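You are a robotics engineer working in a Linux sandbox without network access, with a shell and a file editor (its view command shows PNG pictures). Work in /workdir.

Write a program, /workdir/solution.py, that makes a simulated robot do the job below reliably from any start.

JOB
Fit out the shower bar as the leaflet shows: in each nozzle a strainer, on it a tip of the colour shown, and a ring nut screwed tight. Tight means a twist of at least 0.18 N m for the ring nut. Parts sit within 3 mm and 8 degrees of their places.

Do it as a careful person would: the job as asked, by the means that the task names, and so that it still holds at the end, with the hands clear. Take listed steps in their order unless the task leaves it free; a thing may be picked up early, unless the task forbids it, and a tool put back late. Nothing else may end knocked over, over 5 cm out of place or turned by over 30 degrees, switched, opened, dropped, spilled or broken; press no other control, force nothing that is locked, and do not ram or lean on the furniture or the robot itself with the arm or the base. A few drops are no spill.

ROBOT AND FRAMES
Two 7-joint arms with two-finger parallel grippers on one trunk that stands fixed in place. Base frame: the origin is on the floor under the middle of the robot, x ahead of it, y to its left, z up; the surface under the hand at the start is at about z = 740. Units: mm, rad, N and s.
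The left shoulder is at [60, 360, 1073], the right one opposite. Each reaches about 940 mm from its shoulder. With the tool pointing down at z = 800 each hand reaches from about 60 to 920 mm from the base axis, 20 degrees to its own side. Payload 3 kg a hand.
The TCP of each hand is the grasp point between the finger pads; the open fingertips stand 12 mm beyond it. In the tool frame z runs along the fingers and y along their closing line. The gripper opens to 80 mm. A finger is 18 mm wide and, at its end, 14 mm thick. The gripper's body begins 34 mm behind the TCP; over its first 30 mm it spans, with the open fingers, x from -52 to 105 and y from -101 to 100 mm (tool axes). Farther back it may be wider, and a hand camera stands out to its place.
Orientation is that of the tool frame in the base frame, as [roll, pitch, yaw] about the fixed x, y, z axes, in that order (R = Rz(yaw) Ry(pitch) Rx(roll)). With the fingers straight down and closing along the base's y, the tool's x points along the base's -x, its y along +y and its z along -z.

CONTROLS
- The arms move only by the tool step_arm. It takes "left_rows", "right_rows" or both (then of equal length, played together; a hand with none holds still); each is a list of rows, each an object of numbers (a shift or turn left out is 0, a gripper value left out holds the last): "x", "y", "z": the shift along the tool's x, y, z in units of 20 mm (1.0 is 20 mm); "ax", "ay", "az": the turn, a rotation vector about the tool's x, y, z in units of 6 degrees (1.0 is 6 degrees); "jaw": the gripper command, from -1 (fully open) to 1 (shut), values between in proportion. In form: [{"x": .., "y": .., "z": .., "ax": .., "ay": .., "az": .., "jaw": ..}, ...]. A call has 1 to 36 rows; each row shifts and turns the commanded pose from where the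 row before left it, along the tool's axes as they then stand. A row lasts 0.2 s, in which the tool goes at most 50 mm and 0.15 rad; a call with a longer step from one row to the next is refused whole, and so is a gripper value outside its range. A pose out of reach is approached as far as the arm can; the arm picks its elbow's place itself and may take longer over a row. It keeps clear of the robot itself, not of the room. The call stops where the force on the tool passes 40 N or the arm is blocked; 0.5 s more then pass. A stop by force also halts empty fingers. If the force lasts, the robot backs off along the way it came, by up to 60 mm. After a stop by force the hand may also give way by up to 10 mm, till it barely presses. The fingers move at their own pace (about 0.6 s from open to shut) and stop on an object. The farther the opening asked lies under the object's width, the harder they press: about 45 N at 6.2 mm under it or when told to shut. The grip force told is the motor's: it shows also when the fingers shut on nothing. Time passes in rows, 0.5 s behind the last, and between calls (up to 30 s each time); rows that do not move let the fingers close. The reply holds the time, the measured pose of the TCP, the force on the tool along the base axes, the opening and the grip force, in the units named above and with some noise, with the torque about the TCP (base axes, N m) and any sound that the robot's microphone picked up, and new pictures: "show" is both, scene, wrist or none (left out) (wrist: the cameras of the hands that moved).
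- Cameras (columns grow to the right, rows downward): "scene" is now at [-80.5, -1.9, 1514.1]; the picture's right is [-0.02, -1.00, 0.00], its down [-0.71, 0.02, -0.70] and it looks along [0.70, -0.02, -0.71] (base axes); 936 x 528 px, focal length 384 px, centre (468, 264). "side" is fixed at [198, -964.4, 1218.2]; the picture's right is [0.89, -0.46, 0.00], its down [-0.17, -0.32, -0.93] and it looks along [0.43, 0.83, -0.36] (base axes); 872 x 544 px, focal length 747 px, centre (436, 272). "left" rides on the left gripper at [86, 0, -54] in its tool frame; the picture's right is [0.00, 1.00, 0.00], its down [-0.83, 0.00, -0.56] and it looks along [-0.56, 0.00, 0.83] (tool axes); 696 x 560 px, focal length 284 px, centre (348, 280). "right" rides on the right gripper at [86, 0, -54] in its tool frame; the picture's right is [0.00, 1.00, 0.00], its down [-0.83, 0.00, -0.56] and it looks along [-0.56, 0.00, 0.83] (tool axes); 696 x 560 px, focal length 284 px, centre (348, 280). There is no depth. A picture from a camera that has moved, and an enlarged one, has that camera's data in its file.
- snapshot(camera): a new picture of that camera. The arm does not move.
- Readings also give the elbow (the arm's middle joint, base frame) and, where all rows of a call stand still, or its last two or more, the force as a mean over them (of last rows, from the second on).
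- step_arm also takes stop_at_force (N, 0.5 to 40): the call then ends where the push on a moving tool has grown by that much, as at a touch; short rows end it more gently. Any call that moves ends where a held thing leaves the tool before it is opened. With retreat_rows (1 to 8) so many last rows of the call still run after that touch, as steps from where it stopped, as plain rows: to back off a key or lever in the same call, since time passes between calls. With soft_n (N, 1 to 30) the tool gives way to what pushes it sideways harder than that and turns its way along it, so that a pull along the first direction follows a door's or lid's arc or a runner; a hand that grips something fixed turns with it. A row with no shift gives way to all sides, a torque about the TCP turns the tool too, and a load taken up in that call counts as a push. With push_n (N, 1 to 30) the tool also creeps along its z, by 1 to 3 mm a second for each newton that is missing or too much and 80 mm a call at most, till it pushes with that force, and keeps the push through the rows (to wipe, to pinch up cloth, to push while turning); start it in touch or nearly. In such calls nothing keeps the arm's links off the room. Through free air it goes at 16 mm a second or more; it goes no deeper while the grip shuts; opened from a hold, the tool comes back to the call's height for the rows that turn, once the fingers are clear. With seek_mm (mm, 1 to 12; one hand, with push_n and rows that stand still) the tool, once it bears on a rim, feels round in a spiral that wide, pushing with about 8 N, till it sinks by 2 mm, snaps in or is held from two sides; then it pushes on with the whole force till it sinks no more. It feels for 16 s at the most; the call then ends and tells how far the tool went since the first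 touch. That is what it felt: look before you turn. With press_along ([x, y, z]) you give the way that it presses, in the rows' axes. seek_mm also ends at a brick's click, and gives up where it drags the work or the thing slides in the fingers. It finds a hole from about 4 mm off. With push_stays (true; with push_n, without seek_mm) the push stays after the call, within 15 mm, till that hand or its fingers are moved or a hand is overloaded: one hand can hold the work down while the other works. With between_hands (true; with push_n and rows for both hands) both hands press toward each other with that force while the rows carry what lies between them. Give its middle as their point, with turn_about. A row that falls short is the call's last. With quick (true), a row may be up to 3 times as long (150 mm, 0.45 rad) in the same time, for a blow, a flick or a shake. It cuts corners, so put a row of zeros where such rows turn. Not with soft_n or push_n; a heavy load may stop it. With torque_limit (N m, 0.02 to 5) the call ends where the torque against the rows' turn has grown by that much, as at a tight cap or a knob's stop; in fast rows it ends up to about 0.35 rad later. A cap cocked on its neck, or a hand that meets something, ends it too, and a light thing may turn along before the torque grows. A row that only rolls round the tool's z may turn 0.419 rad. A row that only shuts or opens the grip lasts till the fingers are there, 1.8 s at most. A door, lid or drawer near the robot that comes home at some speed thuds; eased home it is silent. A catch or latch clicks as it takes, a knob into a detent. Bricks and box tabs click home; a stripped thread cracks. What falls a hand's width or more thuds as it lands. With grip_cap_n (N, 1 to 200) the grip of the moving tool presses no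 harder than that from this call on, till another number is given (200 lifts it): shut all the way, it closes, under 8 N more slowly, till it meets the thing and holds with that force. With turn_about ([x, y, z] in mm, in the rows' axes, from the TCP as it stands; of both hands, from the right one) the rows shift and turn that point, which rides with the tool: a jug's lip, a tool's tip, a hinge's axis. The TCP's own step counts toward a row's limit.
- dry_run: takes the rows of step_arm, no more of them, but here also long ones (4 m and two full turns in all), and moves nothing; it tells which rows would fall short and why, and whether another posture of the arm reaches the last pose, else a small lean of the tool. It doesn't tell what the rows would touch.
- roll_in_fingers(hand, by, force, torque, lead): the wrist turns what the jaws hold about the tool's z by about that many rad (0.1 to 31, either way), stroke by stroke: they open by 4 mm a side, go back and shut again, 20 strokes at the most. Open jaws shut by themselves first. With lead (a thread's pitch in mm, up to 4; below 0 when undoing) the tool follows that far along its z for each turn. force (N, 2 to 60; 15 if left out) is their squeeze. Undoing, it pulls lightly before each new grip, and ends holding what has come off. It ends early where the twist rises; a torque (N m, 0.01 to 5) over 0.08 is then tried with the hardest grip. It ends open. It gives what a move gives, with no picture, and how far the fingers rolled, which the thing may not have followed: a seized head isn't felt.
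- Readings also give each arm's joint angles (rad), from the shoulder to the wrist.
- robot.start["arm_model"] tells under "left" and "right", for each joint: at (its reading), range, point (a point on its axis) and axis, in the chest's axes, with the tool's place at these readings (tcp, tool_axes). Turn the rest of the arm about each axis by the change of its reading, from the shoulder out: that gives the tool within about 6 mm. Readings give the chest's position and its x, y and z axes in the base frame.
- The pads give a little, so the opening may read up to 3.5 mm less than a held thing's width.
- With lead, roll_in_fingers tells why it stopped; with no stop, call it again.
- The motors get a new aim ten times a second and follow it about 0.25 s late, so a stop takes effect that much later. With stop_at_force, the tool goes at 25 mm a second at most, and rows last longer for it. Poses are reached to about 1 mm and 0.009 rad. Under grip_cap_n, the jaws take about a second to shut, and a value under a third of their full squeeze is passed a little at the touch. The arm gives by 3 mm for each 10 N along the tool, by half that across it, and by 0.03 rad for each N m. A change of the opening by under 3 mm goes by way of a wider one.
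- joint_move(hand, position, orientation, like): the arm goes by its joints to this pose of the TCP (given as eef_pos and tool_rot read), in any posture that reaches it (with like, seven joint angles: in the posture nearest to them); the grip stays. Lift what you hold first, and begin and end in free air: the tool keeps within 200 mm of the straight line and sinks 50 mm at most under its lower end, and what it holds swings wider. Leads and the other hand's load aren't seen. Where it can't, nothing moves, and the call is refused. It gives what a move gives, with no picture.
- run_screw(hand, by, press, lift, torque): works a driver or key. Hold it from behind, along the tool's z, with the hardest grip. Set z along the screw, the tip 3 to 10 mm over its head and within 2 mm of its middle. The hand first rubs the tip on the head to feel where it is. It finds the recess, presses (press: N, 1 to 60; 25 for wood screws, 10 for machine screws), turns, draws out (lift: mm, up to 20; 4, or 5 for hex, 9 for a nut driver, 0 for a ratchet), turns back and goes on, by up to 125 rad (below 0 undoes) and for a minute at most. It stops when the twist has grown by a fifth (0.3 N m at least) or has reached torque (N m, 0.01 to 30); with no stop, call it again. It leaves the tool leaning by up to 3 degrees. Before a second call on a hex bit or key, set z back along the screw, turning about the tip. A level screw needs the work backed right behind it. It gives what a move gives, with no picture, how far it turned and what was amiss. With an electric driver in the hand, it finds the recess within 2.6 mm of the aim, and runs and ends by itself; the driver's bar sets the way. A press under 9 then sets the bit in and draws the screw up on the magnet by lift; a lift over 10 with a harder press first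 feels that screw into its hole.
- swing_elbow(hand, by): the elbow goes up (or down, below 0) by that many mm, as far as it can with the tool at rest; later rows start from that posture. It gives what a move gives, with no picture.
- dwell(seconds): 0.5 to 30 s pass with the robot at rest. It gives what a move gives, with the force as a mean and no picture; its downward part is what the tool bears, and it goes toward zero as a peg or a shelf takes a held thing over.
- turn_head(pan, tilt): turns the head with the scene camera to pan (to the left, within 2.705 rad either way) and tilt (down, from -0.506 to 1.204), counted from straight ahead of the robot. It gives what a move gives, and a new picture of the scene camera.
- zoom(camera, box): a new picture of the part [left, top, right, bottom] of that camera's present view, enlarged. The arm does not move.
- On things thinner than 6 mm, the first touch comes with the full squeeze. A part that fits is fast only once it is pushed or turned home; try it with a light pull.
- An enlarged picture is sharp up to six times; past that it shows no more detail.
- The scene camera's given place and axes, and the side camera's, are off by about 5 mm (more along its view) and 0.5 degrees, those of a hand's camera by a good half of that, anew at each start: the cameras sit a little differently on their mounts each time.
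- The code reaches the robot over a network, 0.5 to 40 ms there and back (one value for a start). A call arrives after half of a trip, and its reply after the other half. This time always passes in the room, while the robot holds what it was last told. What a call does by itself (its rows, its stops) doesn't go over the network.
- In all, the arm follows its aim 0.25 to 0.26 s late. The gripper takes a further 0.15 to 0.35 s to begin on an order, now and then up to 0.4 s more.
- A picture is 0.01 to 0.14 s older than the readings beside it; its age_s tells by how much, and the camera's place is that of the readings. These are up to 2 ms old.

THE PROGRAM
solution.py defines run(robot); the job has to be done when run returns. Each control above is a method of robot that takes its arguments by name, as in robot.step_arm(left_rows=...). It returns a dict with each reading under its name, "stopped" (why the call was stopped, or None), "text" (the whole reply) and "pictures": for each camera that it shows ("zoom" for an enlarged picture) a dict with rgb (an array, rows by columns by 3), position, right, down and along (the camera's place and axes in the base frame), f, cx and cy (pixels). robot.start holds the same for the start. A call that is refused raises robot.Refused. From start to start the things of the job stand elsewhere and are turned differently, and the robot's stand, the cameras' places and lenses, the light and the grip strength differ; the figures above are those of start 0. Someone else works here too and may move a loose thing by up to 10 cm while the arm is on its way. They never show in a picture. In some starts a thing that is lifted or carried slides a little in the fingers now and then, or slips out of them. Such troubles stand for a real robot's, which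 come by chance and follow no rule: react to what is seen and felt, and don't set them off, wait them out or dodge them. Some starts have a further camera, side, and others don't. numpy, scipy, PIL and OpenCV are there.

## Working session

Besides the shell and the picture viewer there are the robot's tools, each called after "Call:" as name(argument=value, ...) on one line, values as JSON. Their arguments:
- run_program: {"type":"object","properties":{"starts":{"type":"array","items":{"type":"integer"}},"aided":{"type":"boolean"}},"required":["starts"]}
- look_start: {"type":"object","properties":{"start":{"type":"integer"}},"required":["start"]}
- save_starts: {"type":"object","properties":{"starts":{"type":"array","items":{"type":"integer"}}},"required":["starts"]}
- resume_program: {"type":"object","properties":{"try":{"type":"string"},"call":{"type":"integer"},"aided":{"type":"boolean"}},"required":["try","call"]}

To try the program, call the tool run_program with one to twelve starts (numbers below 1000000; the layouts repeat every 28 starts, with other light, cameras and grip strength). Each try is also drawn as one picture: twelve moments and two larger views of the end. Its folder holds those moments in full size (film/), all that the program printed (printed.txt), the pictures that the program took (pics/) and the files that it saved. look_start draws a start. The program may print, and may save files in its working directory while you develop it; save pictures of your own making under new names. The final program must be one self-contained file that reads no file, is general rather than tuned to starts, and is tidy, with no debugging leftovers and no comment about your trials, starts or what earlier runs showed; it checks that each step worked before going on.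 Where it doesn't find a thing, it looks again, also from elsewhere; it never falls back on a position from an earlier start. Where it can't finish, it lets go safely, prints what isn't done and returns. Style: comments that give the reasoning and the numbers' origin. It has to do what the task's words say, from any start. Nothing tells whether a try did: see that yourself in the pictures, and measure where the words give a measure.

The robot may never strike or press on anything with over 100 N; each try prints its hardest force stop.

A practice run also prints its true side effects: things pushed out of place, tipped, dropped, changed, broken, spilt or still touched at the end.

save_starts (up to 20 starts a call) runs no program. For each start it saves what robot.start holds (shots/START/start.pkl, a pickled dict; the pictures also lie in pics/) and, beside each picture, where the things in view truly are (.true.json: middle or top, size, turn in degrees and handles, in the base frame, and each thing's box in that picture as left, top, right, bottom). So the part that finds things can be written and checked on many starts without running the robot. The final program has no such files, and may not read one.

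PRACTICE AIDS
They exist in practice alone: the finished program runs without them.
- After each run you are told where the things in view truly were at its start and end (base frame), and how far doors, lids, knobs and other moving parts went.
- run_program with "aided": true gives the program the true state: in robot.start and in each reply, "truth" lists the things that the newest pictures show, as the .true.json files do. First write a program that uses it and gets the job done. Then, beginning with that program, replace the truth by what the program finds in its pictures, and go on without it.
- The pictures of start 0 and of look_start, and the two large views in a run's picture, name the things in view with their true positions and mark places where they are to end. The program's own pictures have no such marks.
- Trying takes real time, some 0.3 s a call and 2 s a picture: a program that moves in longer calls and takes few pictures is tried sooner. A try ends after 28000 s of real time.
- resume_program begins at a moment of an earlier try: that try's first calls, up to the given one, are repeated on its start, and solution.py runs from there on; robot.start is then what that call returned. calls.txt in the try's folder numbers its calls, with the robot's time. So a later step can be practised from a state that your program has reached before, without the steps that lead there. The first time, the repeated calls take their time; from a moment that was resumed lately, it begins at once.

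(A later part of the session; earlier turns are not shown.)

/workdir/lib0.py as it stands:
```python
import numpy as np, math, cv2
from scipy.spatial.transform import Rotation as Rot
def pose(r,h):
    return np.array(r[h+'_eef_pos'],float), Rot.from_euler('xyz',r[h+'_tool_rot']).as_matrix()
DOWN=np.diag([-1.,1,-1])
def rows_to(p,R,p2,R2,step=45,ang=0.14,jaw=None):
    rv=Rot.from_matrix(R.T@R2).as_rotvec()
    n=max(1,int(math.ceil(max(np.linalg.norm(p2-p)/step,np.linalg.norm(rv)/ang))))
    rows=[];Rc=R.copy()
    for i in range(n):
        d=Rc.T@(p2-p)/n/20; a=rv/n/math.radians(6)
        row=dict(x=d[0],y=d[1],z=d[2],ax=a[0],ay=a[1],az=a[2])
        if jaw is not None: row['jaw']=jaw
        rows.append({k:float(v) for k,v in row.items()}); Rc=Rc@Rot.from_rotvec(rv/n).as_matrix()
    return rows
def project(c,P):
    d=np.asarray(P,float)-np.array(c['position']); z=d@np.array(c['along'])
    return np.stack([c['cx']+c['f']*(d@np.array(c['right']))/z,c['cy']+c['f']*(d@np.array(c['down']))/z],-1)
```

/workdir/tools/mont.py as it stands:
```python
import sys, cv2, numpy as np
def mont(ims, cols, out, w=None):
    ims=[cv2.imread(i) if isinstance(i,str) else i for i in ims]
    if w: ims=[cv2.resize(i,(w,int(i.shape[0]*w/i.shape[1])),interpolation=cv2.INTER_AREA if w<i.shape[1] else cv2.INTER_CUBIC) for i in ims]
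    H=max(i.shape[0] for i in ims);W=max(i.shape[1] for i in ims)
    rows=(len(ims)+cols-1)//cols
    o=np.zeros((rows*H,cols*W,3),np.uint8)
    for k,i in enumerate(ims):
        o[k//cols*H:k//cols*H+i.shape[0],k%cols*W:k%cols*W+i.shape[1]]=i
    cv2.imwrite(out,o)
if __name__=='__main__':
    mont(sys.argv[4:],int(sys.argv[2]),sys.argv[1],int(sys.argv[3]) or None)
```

Call:
run_program(starts=[0])

```text
start 0: the program ran to its end; ended at 10 s after 17 calls; force stops 0; side effects: none; picture: runs/003_start0/film.png
truly, at the start (base frame, mm): nozzle strainer middle [534.0, 267.0, 758.0], turned 77.0 degrees; nozzle tip middle [669.0, -251.0, 751.0], turned 43.0 degrees; nozzle strainer middle [805.0, 192.0, 758.0], turned 105.0 degrees; nozzle tip middle [822.0, -215.0, 751.0], turned 76.0 degrees; nozzle strainer middle [721.0, 179.0, 758.0], turned 11.0 degrees; nozzle tip middle [561.0, -183.0, 751.0], turned 93.0 degrees; nozzle strainer middle [632.0, -23.0, 758.0], turned -17.0 degrees; nozzle tip middle [583.0, -389.0, 751.0], turned -26.0 degrees; nozzle strainer middle [555.0, -9.0, 758.0], turned -176.0 degrees; nozzle tip middle [612.0, -130.0, 751.0], turned 180.0 degrees; ring nut middle [745.0, -536.0, 753.0], turned 43.0 degrees; ring nut middle [505.0, -113.0, 753.0], turned -178.0 degrees; ring nut middle [694.0, -93.0, 753.0], turned 174.0 degrees; ring nut middle [750.0, -319.0, 753.0], turned 160.0 degrees; ring nut middle [662.0, -372.0, 753.0], turned -31.0 degrees; strainer holder middle [660.0, 165.0, 747.0], turned -90.0 degrees
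truly, at the end (base frame, mm): nozzle strainer middle [534.0, 267.0, 758.0], turned 77.0 degrees; nozzle tip middle [669.0, -251.0, 751.0], turned 43.0 degrees; nozzle strainer middle [805.0, 192.0, 758.0], turned 105.0 degrees; nozzle tip middle [822.0, -215.0, 751.0], turned 76.0 degrees; nozzle strainer middle [721.0, 179.0, 758.0], turned 11.0 degrees; nozzle tip middle [561.0, -183.0, 751.0], turned 93.0 degrees; nozzle strainer middle [632.0, -23.0, 758.0], turned -17.0 degrees; nozzle tip middle [583.0, -389.0, 751.0], turned -26.0 degrees; nozzle strainer middle [555.0, -9.0, 758.0], turned -176.0 degrees; nozzle tip middle [612.0, -130.0, 751.0], turned 180.0 degrees; ring nut middle [745.0, -536.0, 753.0], turned 43.0 degrees; ring nut middle [505.0, -113.0, 753.0], turned -178.0 degrees; ring nut middle [694.0, -93.0, 753.0], turned 174.0 degrees; ring nut middle [750.0, -319.0, 753.0], turned 160.0 degrees; ring nut middle [662.0, -372.0, 753.0], turned -31.0 degrees; strainer holder middle [660.0, 165.0, 747.0], turned -90.0 degrees
None
dict_keys(['stopped', 'text', 'taken', 'pictures']) taken
{'position': array([ -80.4,   -2.1, 1514.1]), 'right': array([-2.220e-02, -9.998e-01, -1.000e-04]), 'down': array([-0.7108,  0.0159, -0.7032]), 'along': array([ 0.703 , -0.0156, -0.711 ]), 'f': 1760.8, 'cx': 252.2, 'cy': 707.1, 'age_s': 0.056} (528, 936, 3)
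{'position': array([703.5, -59.6, 935.9]), 'right': array([ 1.4e-03,  1.0e+00, -2.0e-04]), 'down': array([ 0.827 , -0.001 ,  0.5622]), 'along': array([ 0.5622, -0.001 , -0.827 ]), 'f': 794.2, 'cx': 348.0, 'cy': 224.0, 'age_s': 0.029} (560, 696, 3)
```

```bash
cd /workdir; ls runs/003_start0/pics/*.png; cd runs/003_start0/pics; python3 /workdir/tools/mont.py /workdir/tmp/a.jpg 2 0 001_zoom.png 005_zoom.png 006_zoom.png 007_zoom.png 016_zoom.png 017_zoom.png; python3 /workdir/tools/mont.py /workdir/tmp/b.jpg 3 0 008_right.png 009_zoom.png 010_right.png 011_zoom.png 013_zoom.png 015_zoom.png
```

```text
runs/003_start0/pics/000_left.png
runs/003_start0/pics/000_right.png
runs/003_start0/pics/000_scene.png
runs/003_start0/pics/000_side.png
runs/003_start0/pics/001_zoom.png
runs/003_start0/pics/004_scene.png
runs/003_start0/pics/005_zoom.png
runs/003_start0/pics/006_zoom.png
runs/003_start0/pics/007_zoom.png
runs/003_start0/pics/008_right.png
runs/003_start0/pics/009_zoom.png
runs/003_start0/pics/010_right.png
runs/003_start0/pics/011_zoom.png
runs/003_start0/pics/012_right.png
runs/003_start0/pics/014_zoom.png
runs/003_start0/pics/015_right.png
runs/003_start0/pics/016_zoom.png
runs/003_start0/pics/017_zoom.png
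runs/003_start0/pics/018_zoom.png[ WARN:0@0.047] global loadsave.cpp:275 findDecoder imread_('013_zoom.png'): can't open/read file: check file path/integrity
[ WARN:0@0.047] global loadsave.cpp:275 findDecoder imread_('015_zoom.png'): can't open/read file: check file path/integrity
Traceback (most recent call last):
  File "/workdir/tools/mont.py", line 12, in <module>
    mont(sys.argv[4:],int(sys.argv[2]),sys.argv[1],int(sys.argv[3]) or None)
    ~~~~^^^^^^^^^^^^^^^^^^^^^^^^^^^^^^^^^^^^^^^^^^^^^^^^^^^^^^^^^^^^^^^^^^^^
  File "/workdir/tools/mont.py", line 5, in mont
    H=max(i.shape[0] for i in ims);W=max(i.shape[1] for i in ims)
  File "/workdir/tools/mont.py", line 5, in <genexpr>
    H=max(i.shape[0] for i in ims);W=max(i.shape[1] for i in ims)
          ^^^^^^^
AttributeError: 'NoneType' object has no attribute 'shape'
```

View /workdir/tmp/a.jpg

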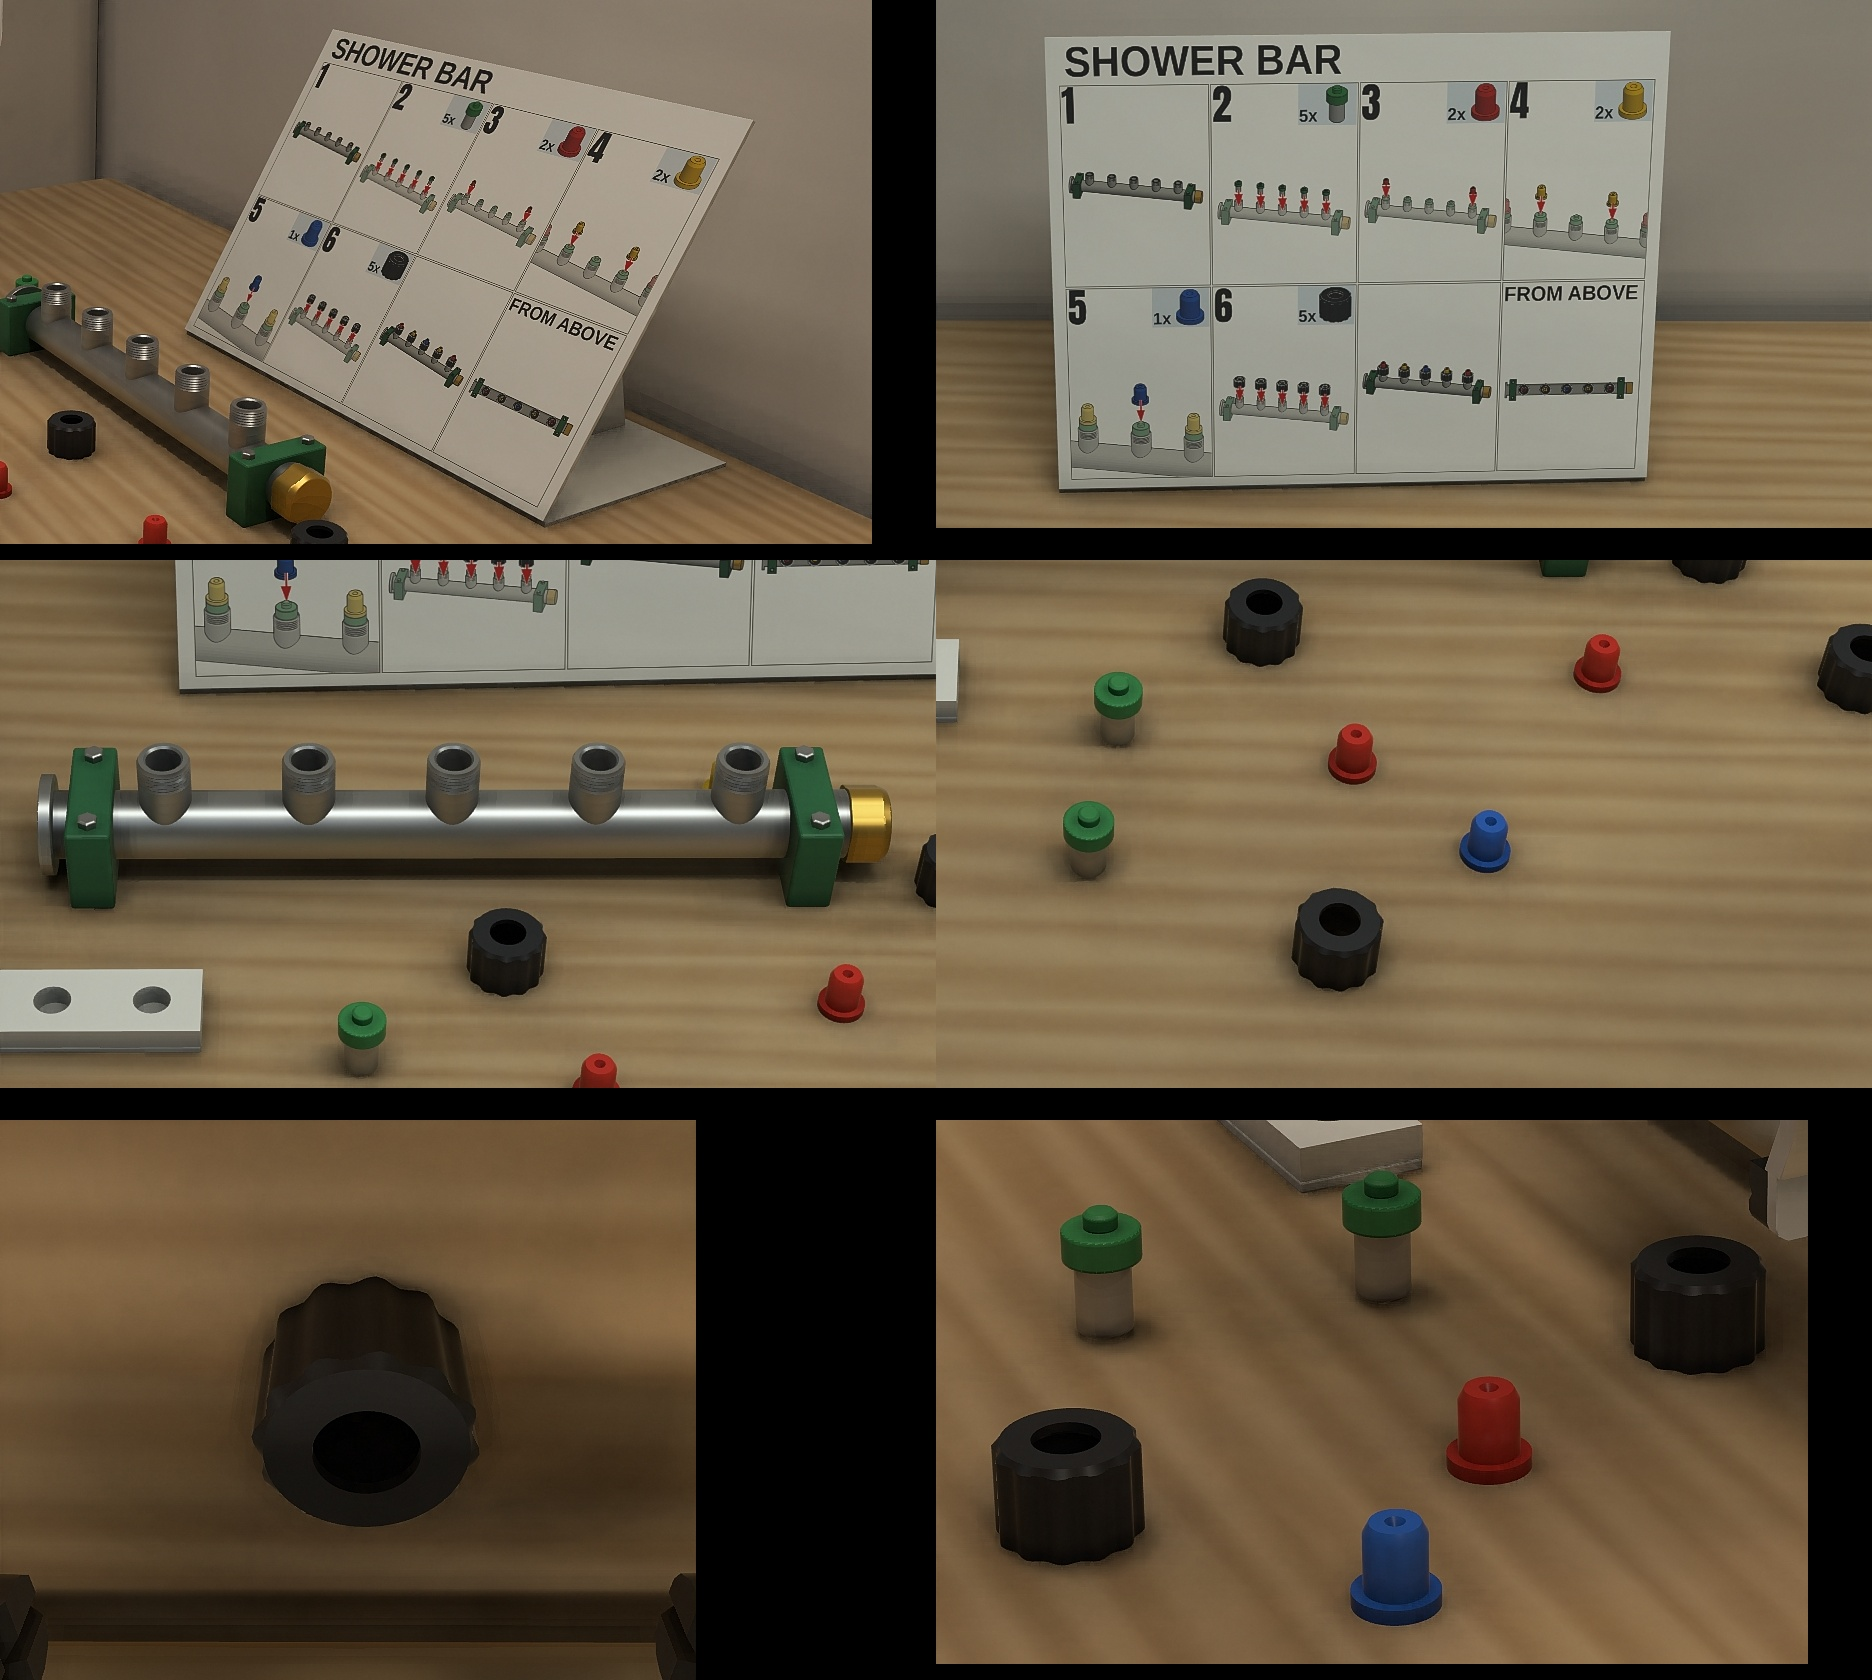

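View /workdir/tmp/b.jpg

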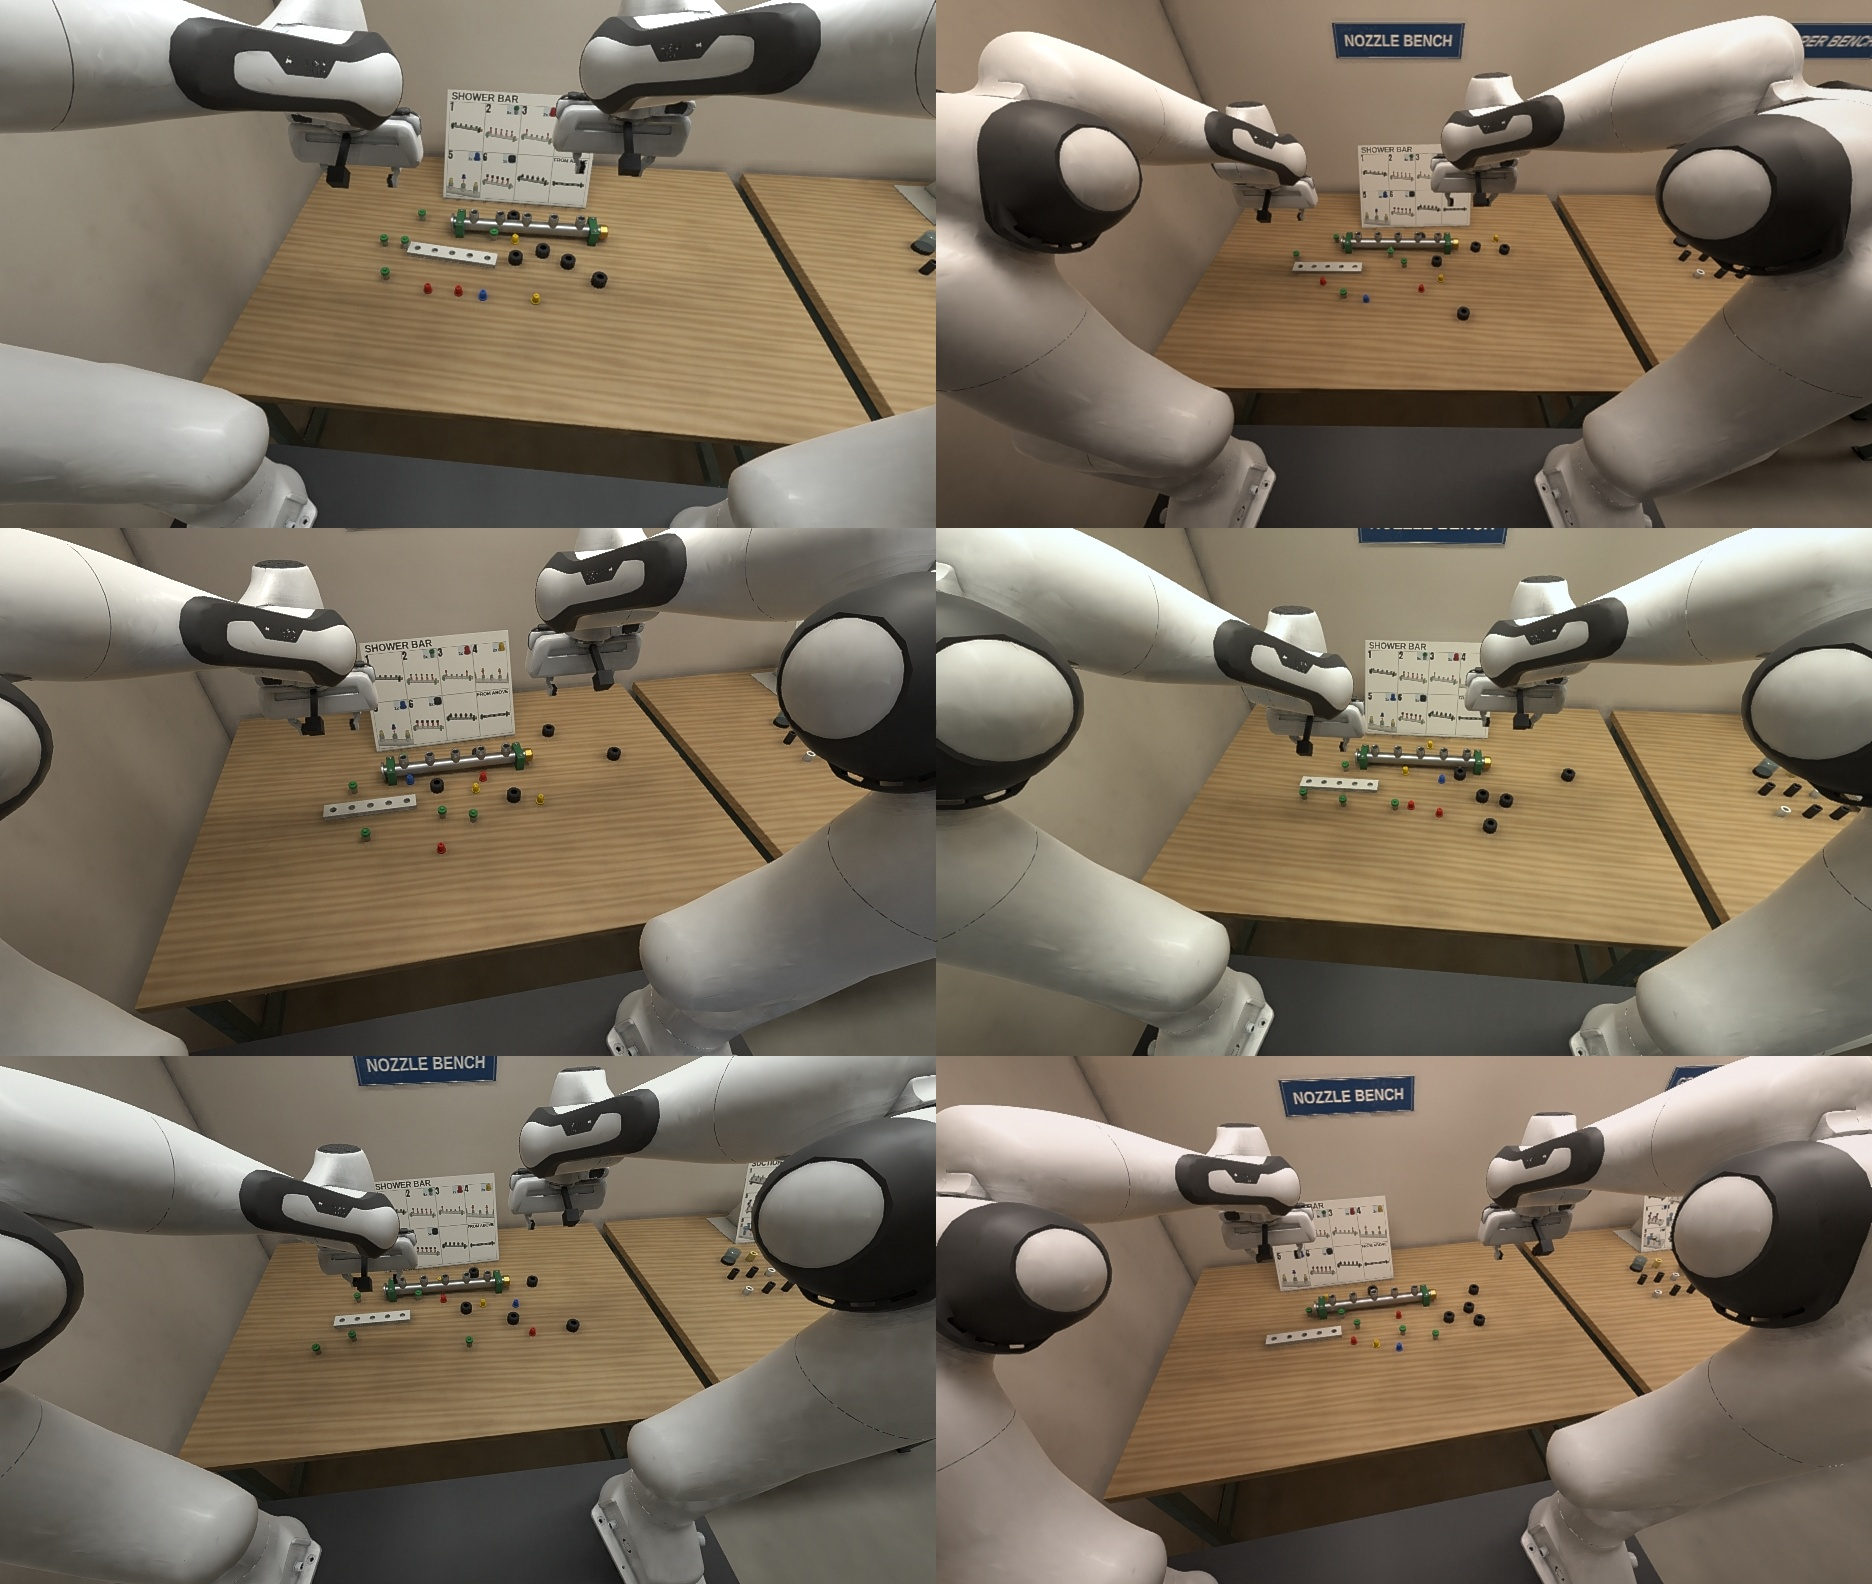

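```bash
cd /workdir/runs/003_start0/pics; python3 /workdir/tools/mont.py /workdir/tmp/b.jpg 3 0 008_right.png 009_zoom.png 010_right.png 011_zoom.png 012_right.png 014_zoom.png; cat 008_right.json 009_zoom.json 010_right.json; cat ../calls.txt
```

```text
{"position": [703.5, -59.6, 935.9], "right": [0.0015, 1.0, -0.0003], "down": [0.827, -0.001, 0.5622], "along": [0.5622, -0.0012, -0.827], "f": 283.6, "cx": 348.0, "cy": 280.0, "age_s": 0.052}{"position": [703.5, -59.6, 935.9], "right": [0.0014, 1.0, -0.0002], "down": [0.827, -0.001, 0.5622], "along": [0.5622, -0.001, -0.827], "f": 794.2, "cx": 348.0, "cy": 224.0, "age_s": 0.029}{"position": [545.8, -23.9, 880.5], "right": [0.0011, 1.0, 0.0025], "down": [0.8253, -0.0023, 0.5647], "along": [0.5647, 0.0015, -0.8253], "f": 283.6, "cx": 348.0, "cy": 280.0, "age_s": 0.038}1 0.1 s zoom
2 1.6 s step_arm
3 3.3 s step_arm
4 3.3 s snapshot
5 3.3 s zoom
6 3.3 s zoom
7 3.4 s zoom
8 6.3 s step_arm
9 6.3 s zoom
10 7.8 s step_arm
11 7.8 s zoom
12 8.9 s step_arm
13 8.9 s zoom
14 9.8 s step_arm
15 9.8 s zoom
16 9.9 s zoom
17 9.9 s zoom
```

View /workdir/tmp/b.jpg

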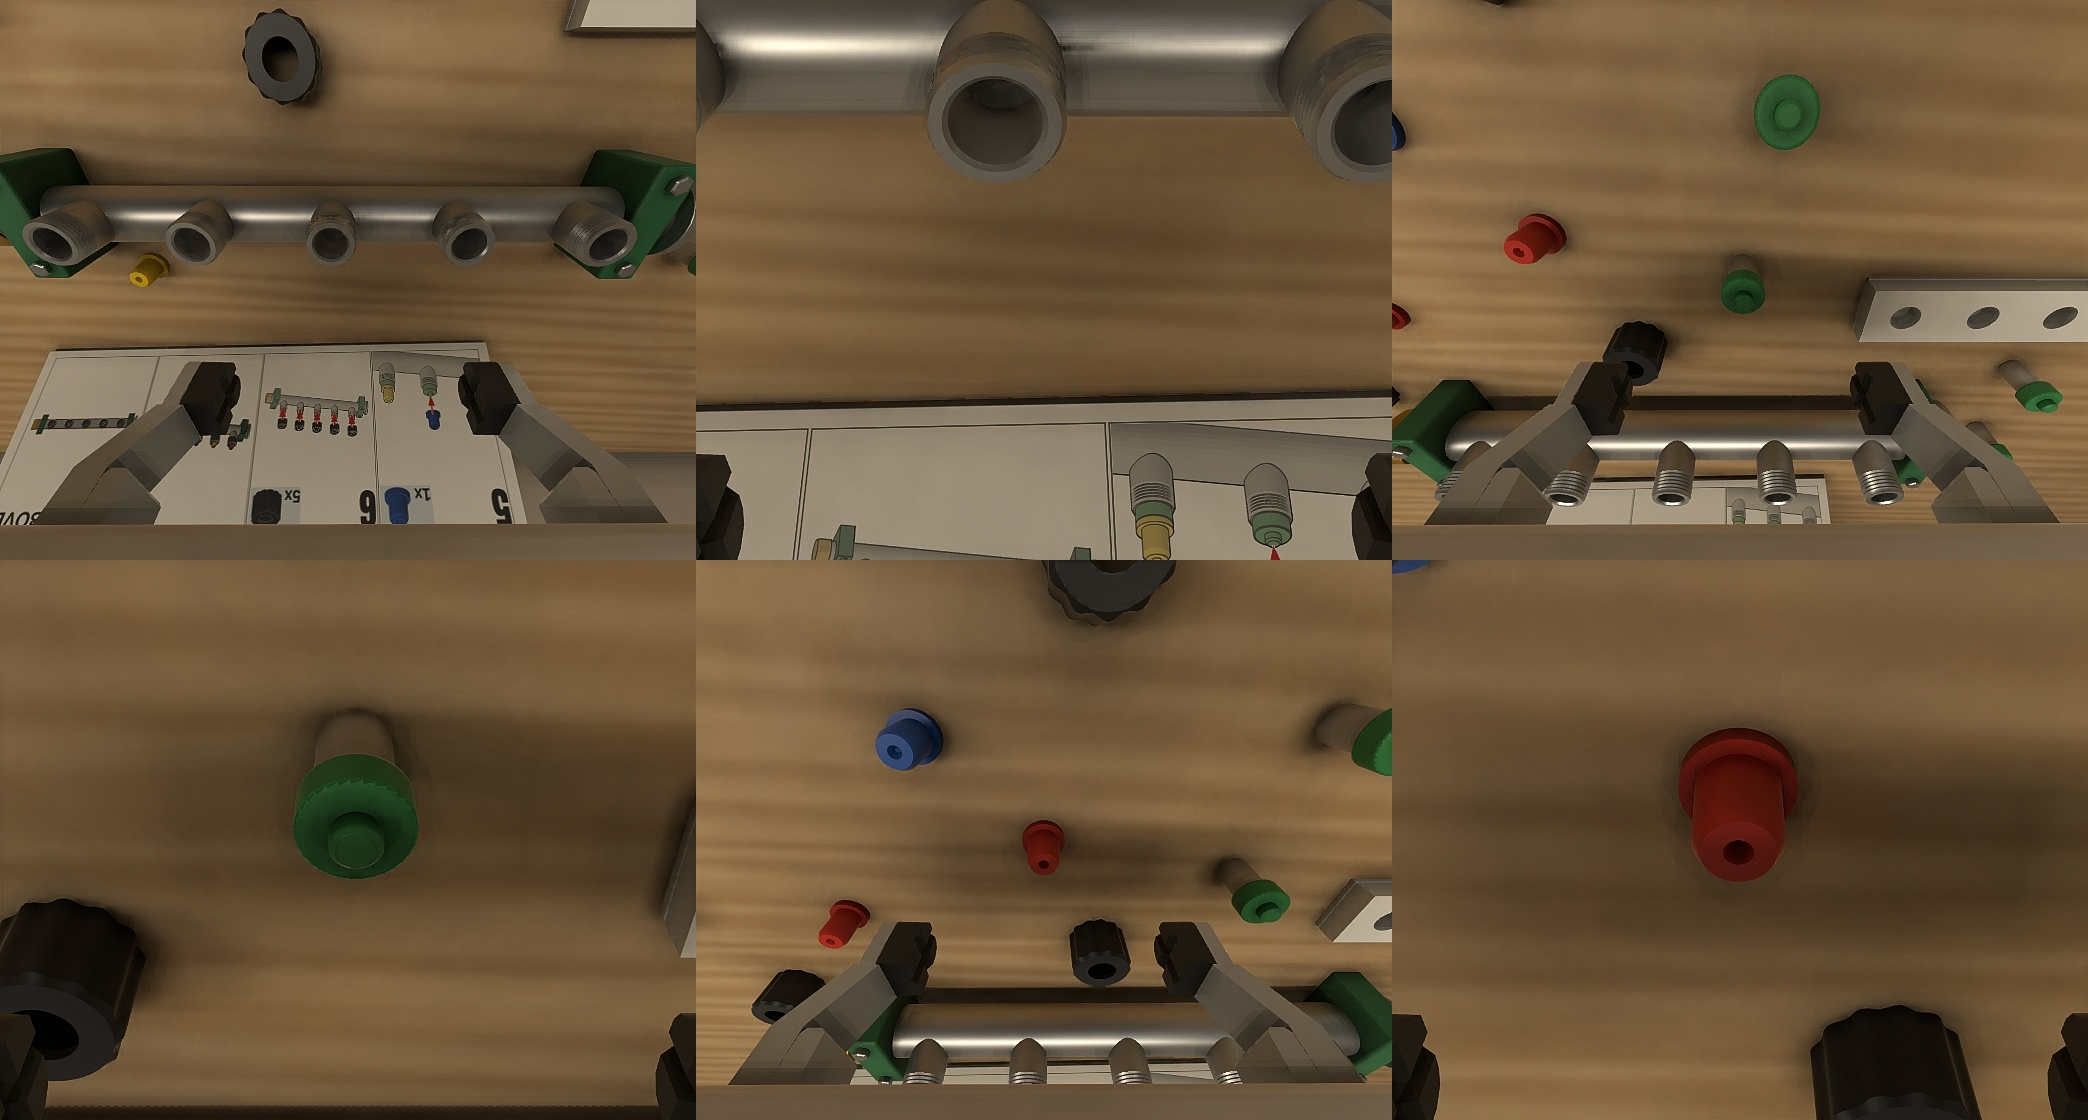

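View /workdir/runs/003_start0/film.png

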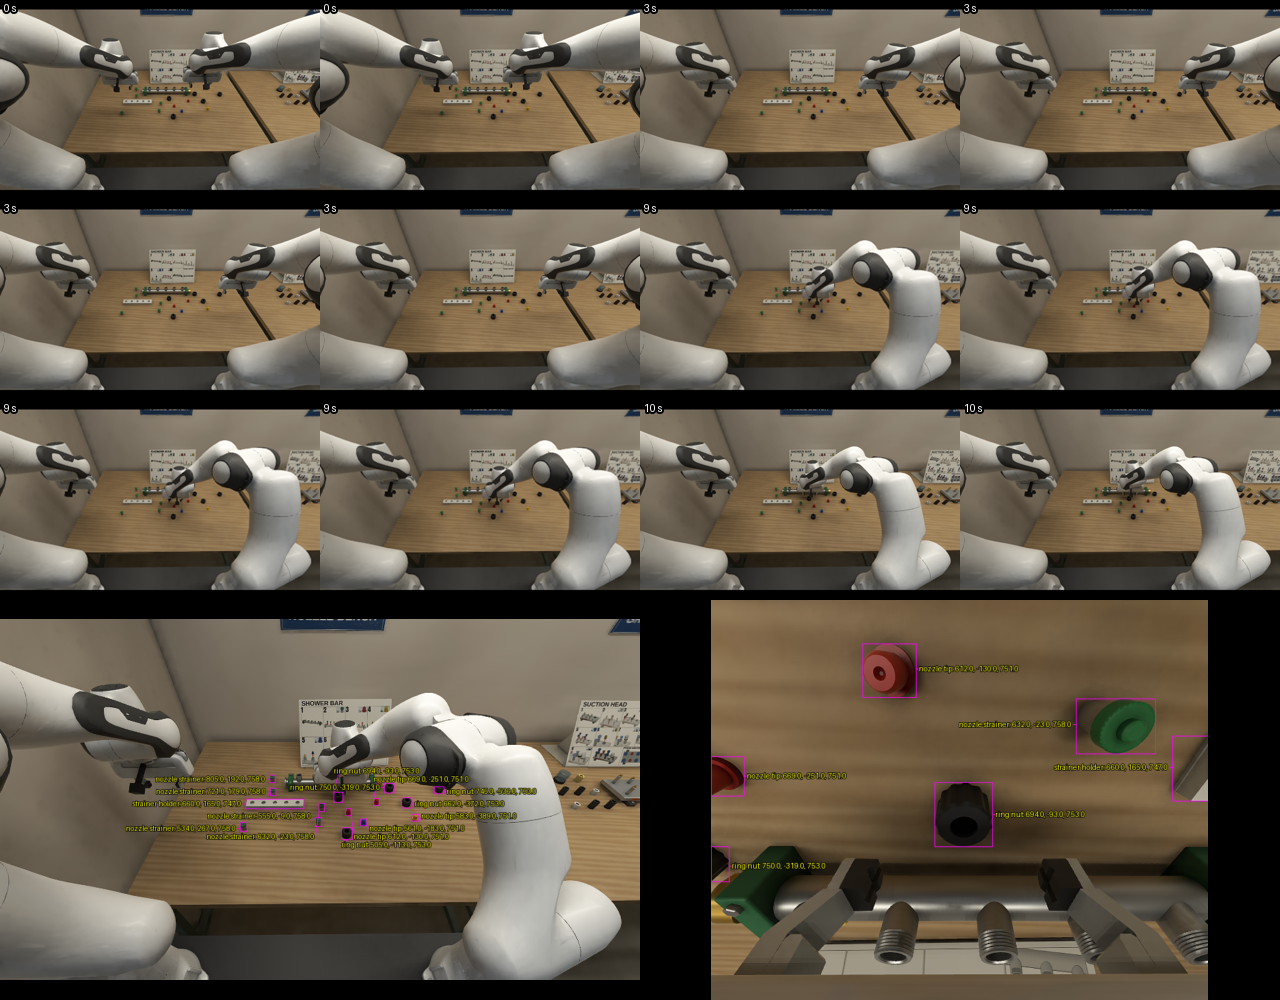

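```bash
cd /workdir; cat > tools/tri.py <<'E'
import json,numpy as np
def cam(p): return json.load(open(p))
def ray(c,u,v):
    d=np.array(c['along'])+np.array(c['right'])*(u-c['cx'])/c['f']+np.array(c['down'])*(v-c['cy'])/c['f']
    return np.array(c['position']),d/np.linalg.norm(d)
def tri(rs):
    A=np.zeros((3,3));b=np.zeros(3)
    for o,d in rs:
        M=np.eye(3)-np.outer(d,d);A+=M;b+=M@o
    return np.linalg.solve(A,b)
def atz(c,u,v,z):
    o,d=ray(c,u,v);return o+d*(z-o[2])/d[2]
E
python3 -c "
import sys;sys.path.insert(0,'tools')
from tri import *
np.set_printoptions(precision=1,suppress=True)
P='runs/003_start0/pics/'
a=cam(P+'008_right.json');b=cam(P+'010_right.json');s=cam(P+'006_zoom.json');sd=cam(P+'001_zoom.json');lf=cam(P+'005_zoom.json')
for p,q in zip([(190,243),(330,243),(468,243),(608,242)],[(174,498),(280,498),(386,498),(492,497)]):
    print(tri([ray(a,*p),ray(b,*q)]))
for p in [(163,198),(309,198),(453,198),(598,198),(742,198)]: print(atz(s,*p,815))
print('leaflet')
for p,q in zip([(109,38),(734,32),(123,490),(711,478)],[(333,30),(754,120),(186,330),(545,522)]): print(tri([ray(lf,*p),ray(sd,*q)]))
print('clamp');print(tri([ray(s,805,193),ray(sd,308,440)]),tri([ray(s,821,259),ray(sd,248,453)]))
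print(tri([ray(s,742,198),ray(sd,248,405)]))
print(atz(s,785,346,740),atz(s,830,346,740),atz(s,70,347,740),atz(s,115,347,740))
"

```

```text
[ 768.1 -138.4  807.8]
[768.2 -68.6 807.8]
[768.2   0.7 807.9]
[767.7  70.2 807.9]
[755.8  66.7 815. ]
[754.3  -2.  815. ]
[752.8 -69.9 815. ]
[ 751.3 -138.2  815. ]
[ 749.8 -206.   815. ]
leaflet
[1044.    66.4 1004. ]
[1057.8 -349.1 1001.2]
[900.4  66.8 743.1]
[ 913.1 -351.5  740.3]
clamp
[ 791.1 -246.7  786.2] [ 740.9 -246.   787.2]
[ 766.3 -209.8  803.8]
[ 726.9 -232.9  740. ] [ 726.4 -254.8  740. ] [733.9 115.5 740. ] [733.4  93.6 740. ]
```

```bash
cd /workdir; cat lib0.py > solution.py; cat >> solution.py <<'E'
import pickle,time
def run(robot):
    r=robot.start
    log=[]
    np.set_printoptions(precision=2,suppress=True)
    def go(h,p2,R2=DOWN,n=1,**k):
        nonlocal r
        for i in range(n):
            p,R=pose(r,h)
            r=robot.step_arm(**{h+'_rows':rows_to(p,R,np.array(p2,float),R2)},**k)
            p,R=pose(r,h)
            print('go',h,p2,'err',p-p2,Rot.from_matrix(R@R2.T).as_rotvec()*1000,r['stopped'],r['t'])
    def zoom(h,P,half,tag):
        c=robot.start['pictures'][h]
        c0=robot.start['pictures'][h]; p0,R0=pose(robot.start,h)
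        p,R=pose(r,h)
        M=R@R0.T
        c=dict(position=p+M@(c0['position']-p0),right=M@c0['right'],down=M@c0['down'],along=M@c0['along'],f=c0['f'],cx=c0['cx'],cy=c0['cy'])
        u,v=project(c,P)
        z=robot.zoom(camera=h,box=[int(u-half*1.243),int(v-half),int(u+half*1.243),int(v+half)])
        log.append((tag,p,R,z['pictures']['zoom']))
    Rz=lambda a:Rot.from_euler('z',a,degrees=True).as_matrix()
    Ry=lambda a:Rot.from_euler('y',a,degrees=True).as_matrix()
    Rx=lambda a:Rot.from_euler('x',a,degrees=True).as_matrix()
    go('left',[450,450,1050],n=3)
    for i in range(3):
        r=robot.step_arm(left_rows=[{}]); print(pose(r,'left')[0])
    r=robot.dwell(seconds=1); print(pose(r,'left')[0]); print(r['text'])
    go('right',[500,-400,950],Rz(-27.5)@DOWN,n=2)
    c=r0=robot.start['pictures']['side']
    u,v=project(c,[480,-400,1010]); print(u,v)
    robot.zoom(camera='side',box=[int(u-200),max(0,int(v-125)),int(u+200),max(0,int(v-125))+250])
    go('right',[500,-400,950],Rz(62.5)@DOWN,n=2)
    robot.zoom(camera='side',box=[int(u-200),max(0,int(v-125)),int(u+200),max(0,int(v-125))+250])
    N=np.array([768,-138.5,807.])
    for tag,p,R in [('a',[768,-138,860],DOWN),('b',[800,-138,860],DOWN),('c',[768,-138,860],Rz(60)@DOWN),('d',[768,-138,860],Rz(-60)@DOWN),('e',[790,-170,920],Ry(-15)@DOWN),('f',[768,-138,870],Ry(15)@DOWN),('g',[768,-100,870],Rx(15)@DOWN),('h',[768,-138,835],DOWN)]:
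        go('right',np.array(p,float),R,n=2)
        zoom('right',N,60,tag)
    for y in (-20,0,10,20,30):
        go('right',[768,y,880],n=2)
        print(r['right_joint angles'])
    pickle.dump(log,open('log.pkl','wb'))
E
```

```text
(no output)
```

Call:
run_program(starts=[0])

```text
start 0: the program ran to its end; ended at 41 s after 47 calls; force stops 0; side effects: none; picture: runs/004_start0/film.png
truly, at the start (base frame, mm): nozzle strainer middle [534.0, 267.0, 758.0], turned 77.0 degrees; nozzle tip middle [669.0, -251.0, 751.0], turned 43.0 degrees; nozzle strainer middle [805.0, 192.0, 758.0], turned 105.0 degrees; nozzle tip middle [822.0, -215.0, 751.0], turned 76.0 degrees; nozzle strainer middle [721.0, 179.0, 758.0], turned 11.0 degrees; nozzle tip middle [561.0, -183.0, 751.0], turned 93.0 degrees; nozzle strainer middle [632.0, -23.0, 758.0], turned -17.0 degrees; nozzle tip middle [583.0, -389.0, 751.0], turned -26.0 degrees; nozzle strainer middle [555.0, -9.0, 758.0], turned -176.0 degrees; nozzle tip middle [612.0, -130.0, 751.0], turned 180.0 degrees; ring nut middle [745.0, -536.0, 753.0], turned 43.0 degrees; ring nut middle [505.0, -113.0, 753.0], turned -178.0 degrees; ring nut middle [694.0, -93.0, 753.0], turned 174.0 degrees; ring nut middle [750.0, -319.0, 753.0], turned 160.0 degrees; ring nut middle [662.0, -372.0, 753.0], turned -31.0 degrees; strainer holder middle [660.0, 165.0, 747.0], turned -90.0 degrees
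truly, at the end (base frame, mm): nozzle strainer middle [534.0, 267.0, 758.0], turned 77.0 degrees; nozzle tip middle [669.0, -251.0, 751.0], turned 43.0 degrees; nozzle strainer middle [805.0, 192.0, 758.0], turned 105.0 degrees; nozzle tip middle [822.0, -215.0, 751.0], turned 76.0 degrees; nozzle strainer middle [721.0, 179.0, 758.0], turned 11.0 degrees; nozzle tip middle [561.0, -183.0, 751.0], turned 93.0 degrees; nozzle strainer middle [632.0, -23.0, 758.0], turned -17.0 degrees; nozzle tip middle [583.0, -389.0, 751.0], turned -26.0 degrees; nozzle strainer middle [555.0, -9.0, 758.0], turned -176.0 degrees; nozzle tip middle [612.0, -130.0, 751.0], turned 180.0 degrees; ring nut middle [745.0, -536.0, 753.0], turned 43.0 degrees; ring nut middle [505.0, -113.0, 753.0], turned -178.0 degrees; ring nut middle [694.0, -93.0, 753.0], turned 174.0 degrees; ring nut middle [750.0, -319.0, 753.0], turned 160.0 degrees; ring nut middle [662.0, -372.0, 753.0], turned -31.0 degrees; strainer holder middle [660.0, 165.0, 747.0], turned -90.0 degrees
 950] err [ 0.6 -0.5  0.4] [ 0.56  1.96 -0.63] None 9.0
424.0080305846421 235.05378633343767
go right [500, -400, 950] err [-1.1  1.4 -0.3] [ 0.13 -4.11  8.76] None 11.9
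go right [500, -400, 950] err [-0.1  0.4  0.4] [ 0.11 -4.11 -1.24] None 12.6
go right [ 768. -138.  860.] err [ 0.2 -2.7 -2.2] [-7.58  4.03 -8.58] None 14.9
go right [ 768. -138.  860.] err [ 0.7 -0.4 -1.1] [ 3.6  -4.99  3.6 ] None 15.6
go right [ 800. -138.  860.] err [-0.7 -0.4  0.1] [3.58 5.01 3.58] None 16.5
go right [ 800. -138.  860.] err [0.5 0.1 0.6] [-5.6  -2.98 -5.6 ] None 17.2
go right [ 768. -138.  860.] err [0.5 1.  0.7] [-2.67  3.38  2.39] None 19.3
go right [ 768. -138.  860.] err [-0.4 -0.6 -0.8] [6.13 0.62 1.4 ] None 20.0
go right [ 768. -138.  860.] err [ 0.7 -0.6  0.7] [-1.81 -2.87 -8.39] None 23.5
go right [ 768. -138.  860.] err [-0.4  0.2 -0.3] [-1.8  -2.88  3.61] None 24.2
go right [ 790. -170.  920.] err [-0.2  0.7  0.2] [-3.47  1.8   0.67] None 26.3
go right [ 790. -170.  920.] err [ 0.9  0.9 -0.4] [ 7.33 -0.21 -1.63] None 27.0
go right [ 768. -138.  870.] err [-1.3 -1.8  1.3] [-0.57  2.2  -0.25] None 28.5
go right [ 768. -138.  870.] err [ 0.3  0.8 -1.1] [-0.57  2.2  -0.25] None 29.2
go right [ 768. -100.  870.] err [ 0.3  0.4 -0.6] [-7.21  1.99  3.6 ] None 30.3
go right [ 768. -100.  870.] err [ 0.5 -0.3  1.1] [3.79 0.01 3.59] None 31.0
go right [ 768. -138.  835.] err [ 0.7 -0.7  0. ] [ 1.59 -2.   -4.59] None 32.0
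go right [ 768. -138.  835.] err [-0.6  0.5 -0.3] [ 1.59 -2.   -4.59] None 32.8
go right [768, -20, 880] err [-1.9 -0.6  0.1] [-1.59 -2.    1.59] None 33.9
go right [768, -20, 880] err [ 0.2  0.2 -0.1] [ 1.59 -1.    1.59] None 34.6
[0.489, 1.026, -0.077, 0.963, 0.073, 1.154, 0.417]
go right [768, 0, 880] err [-0.1  0.6 -0.5] [ 0.41 -1.    3.59] None 35.4
go right [768, 0, 880] err [0.3 0.2 0.3] [ 1.61  7.   -4.6 ] None 36.1
[0.503, 1.101, -0.072, 0.824, 0.073, 1.225, 0.452]
go right [768, 10, 880] err [ 0.  -0.7  0.5] [-8.59 -2.01  1.58] None 36.8
go right [768, 10, 880] err [-0.3  0.3 -0.9] [0.59 0.   1.59] None 37.5
[0.513, 1.127, -0.072, 0.78, 0.068, 1.236, 0.459]
go right [768, 20, 880] err [0.2 0.5 0.4] [ 0.59 -2.    1.59] None 38.2
go right [768, 20, 880] err [0.  0.4 0.1] [ 0.59 -2.    1.59] None 38.9
[0.52, 1.183, -0.068, 0.674, 0.066, 1.285, 0.473]
go right [768, 30, 880] err [-0.2 -1.  -1.4] [ 0.59 -2.   -6.59] None 39.8
go right [768, 30, 880] err [-1.4 -0.9  0. ] [1.59 4.   1.59] None 40.6
[0.518, 1.293, -0.061, 0.471, 0.065, 1.381, 0.489]
```

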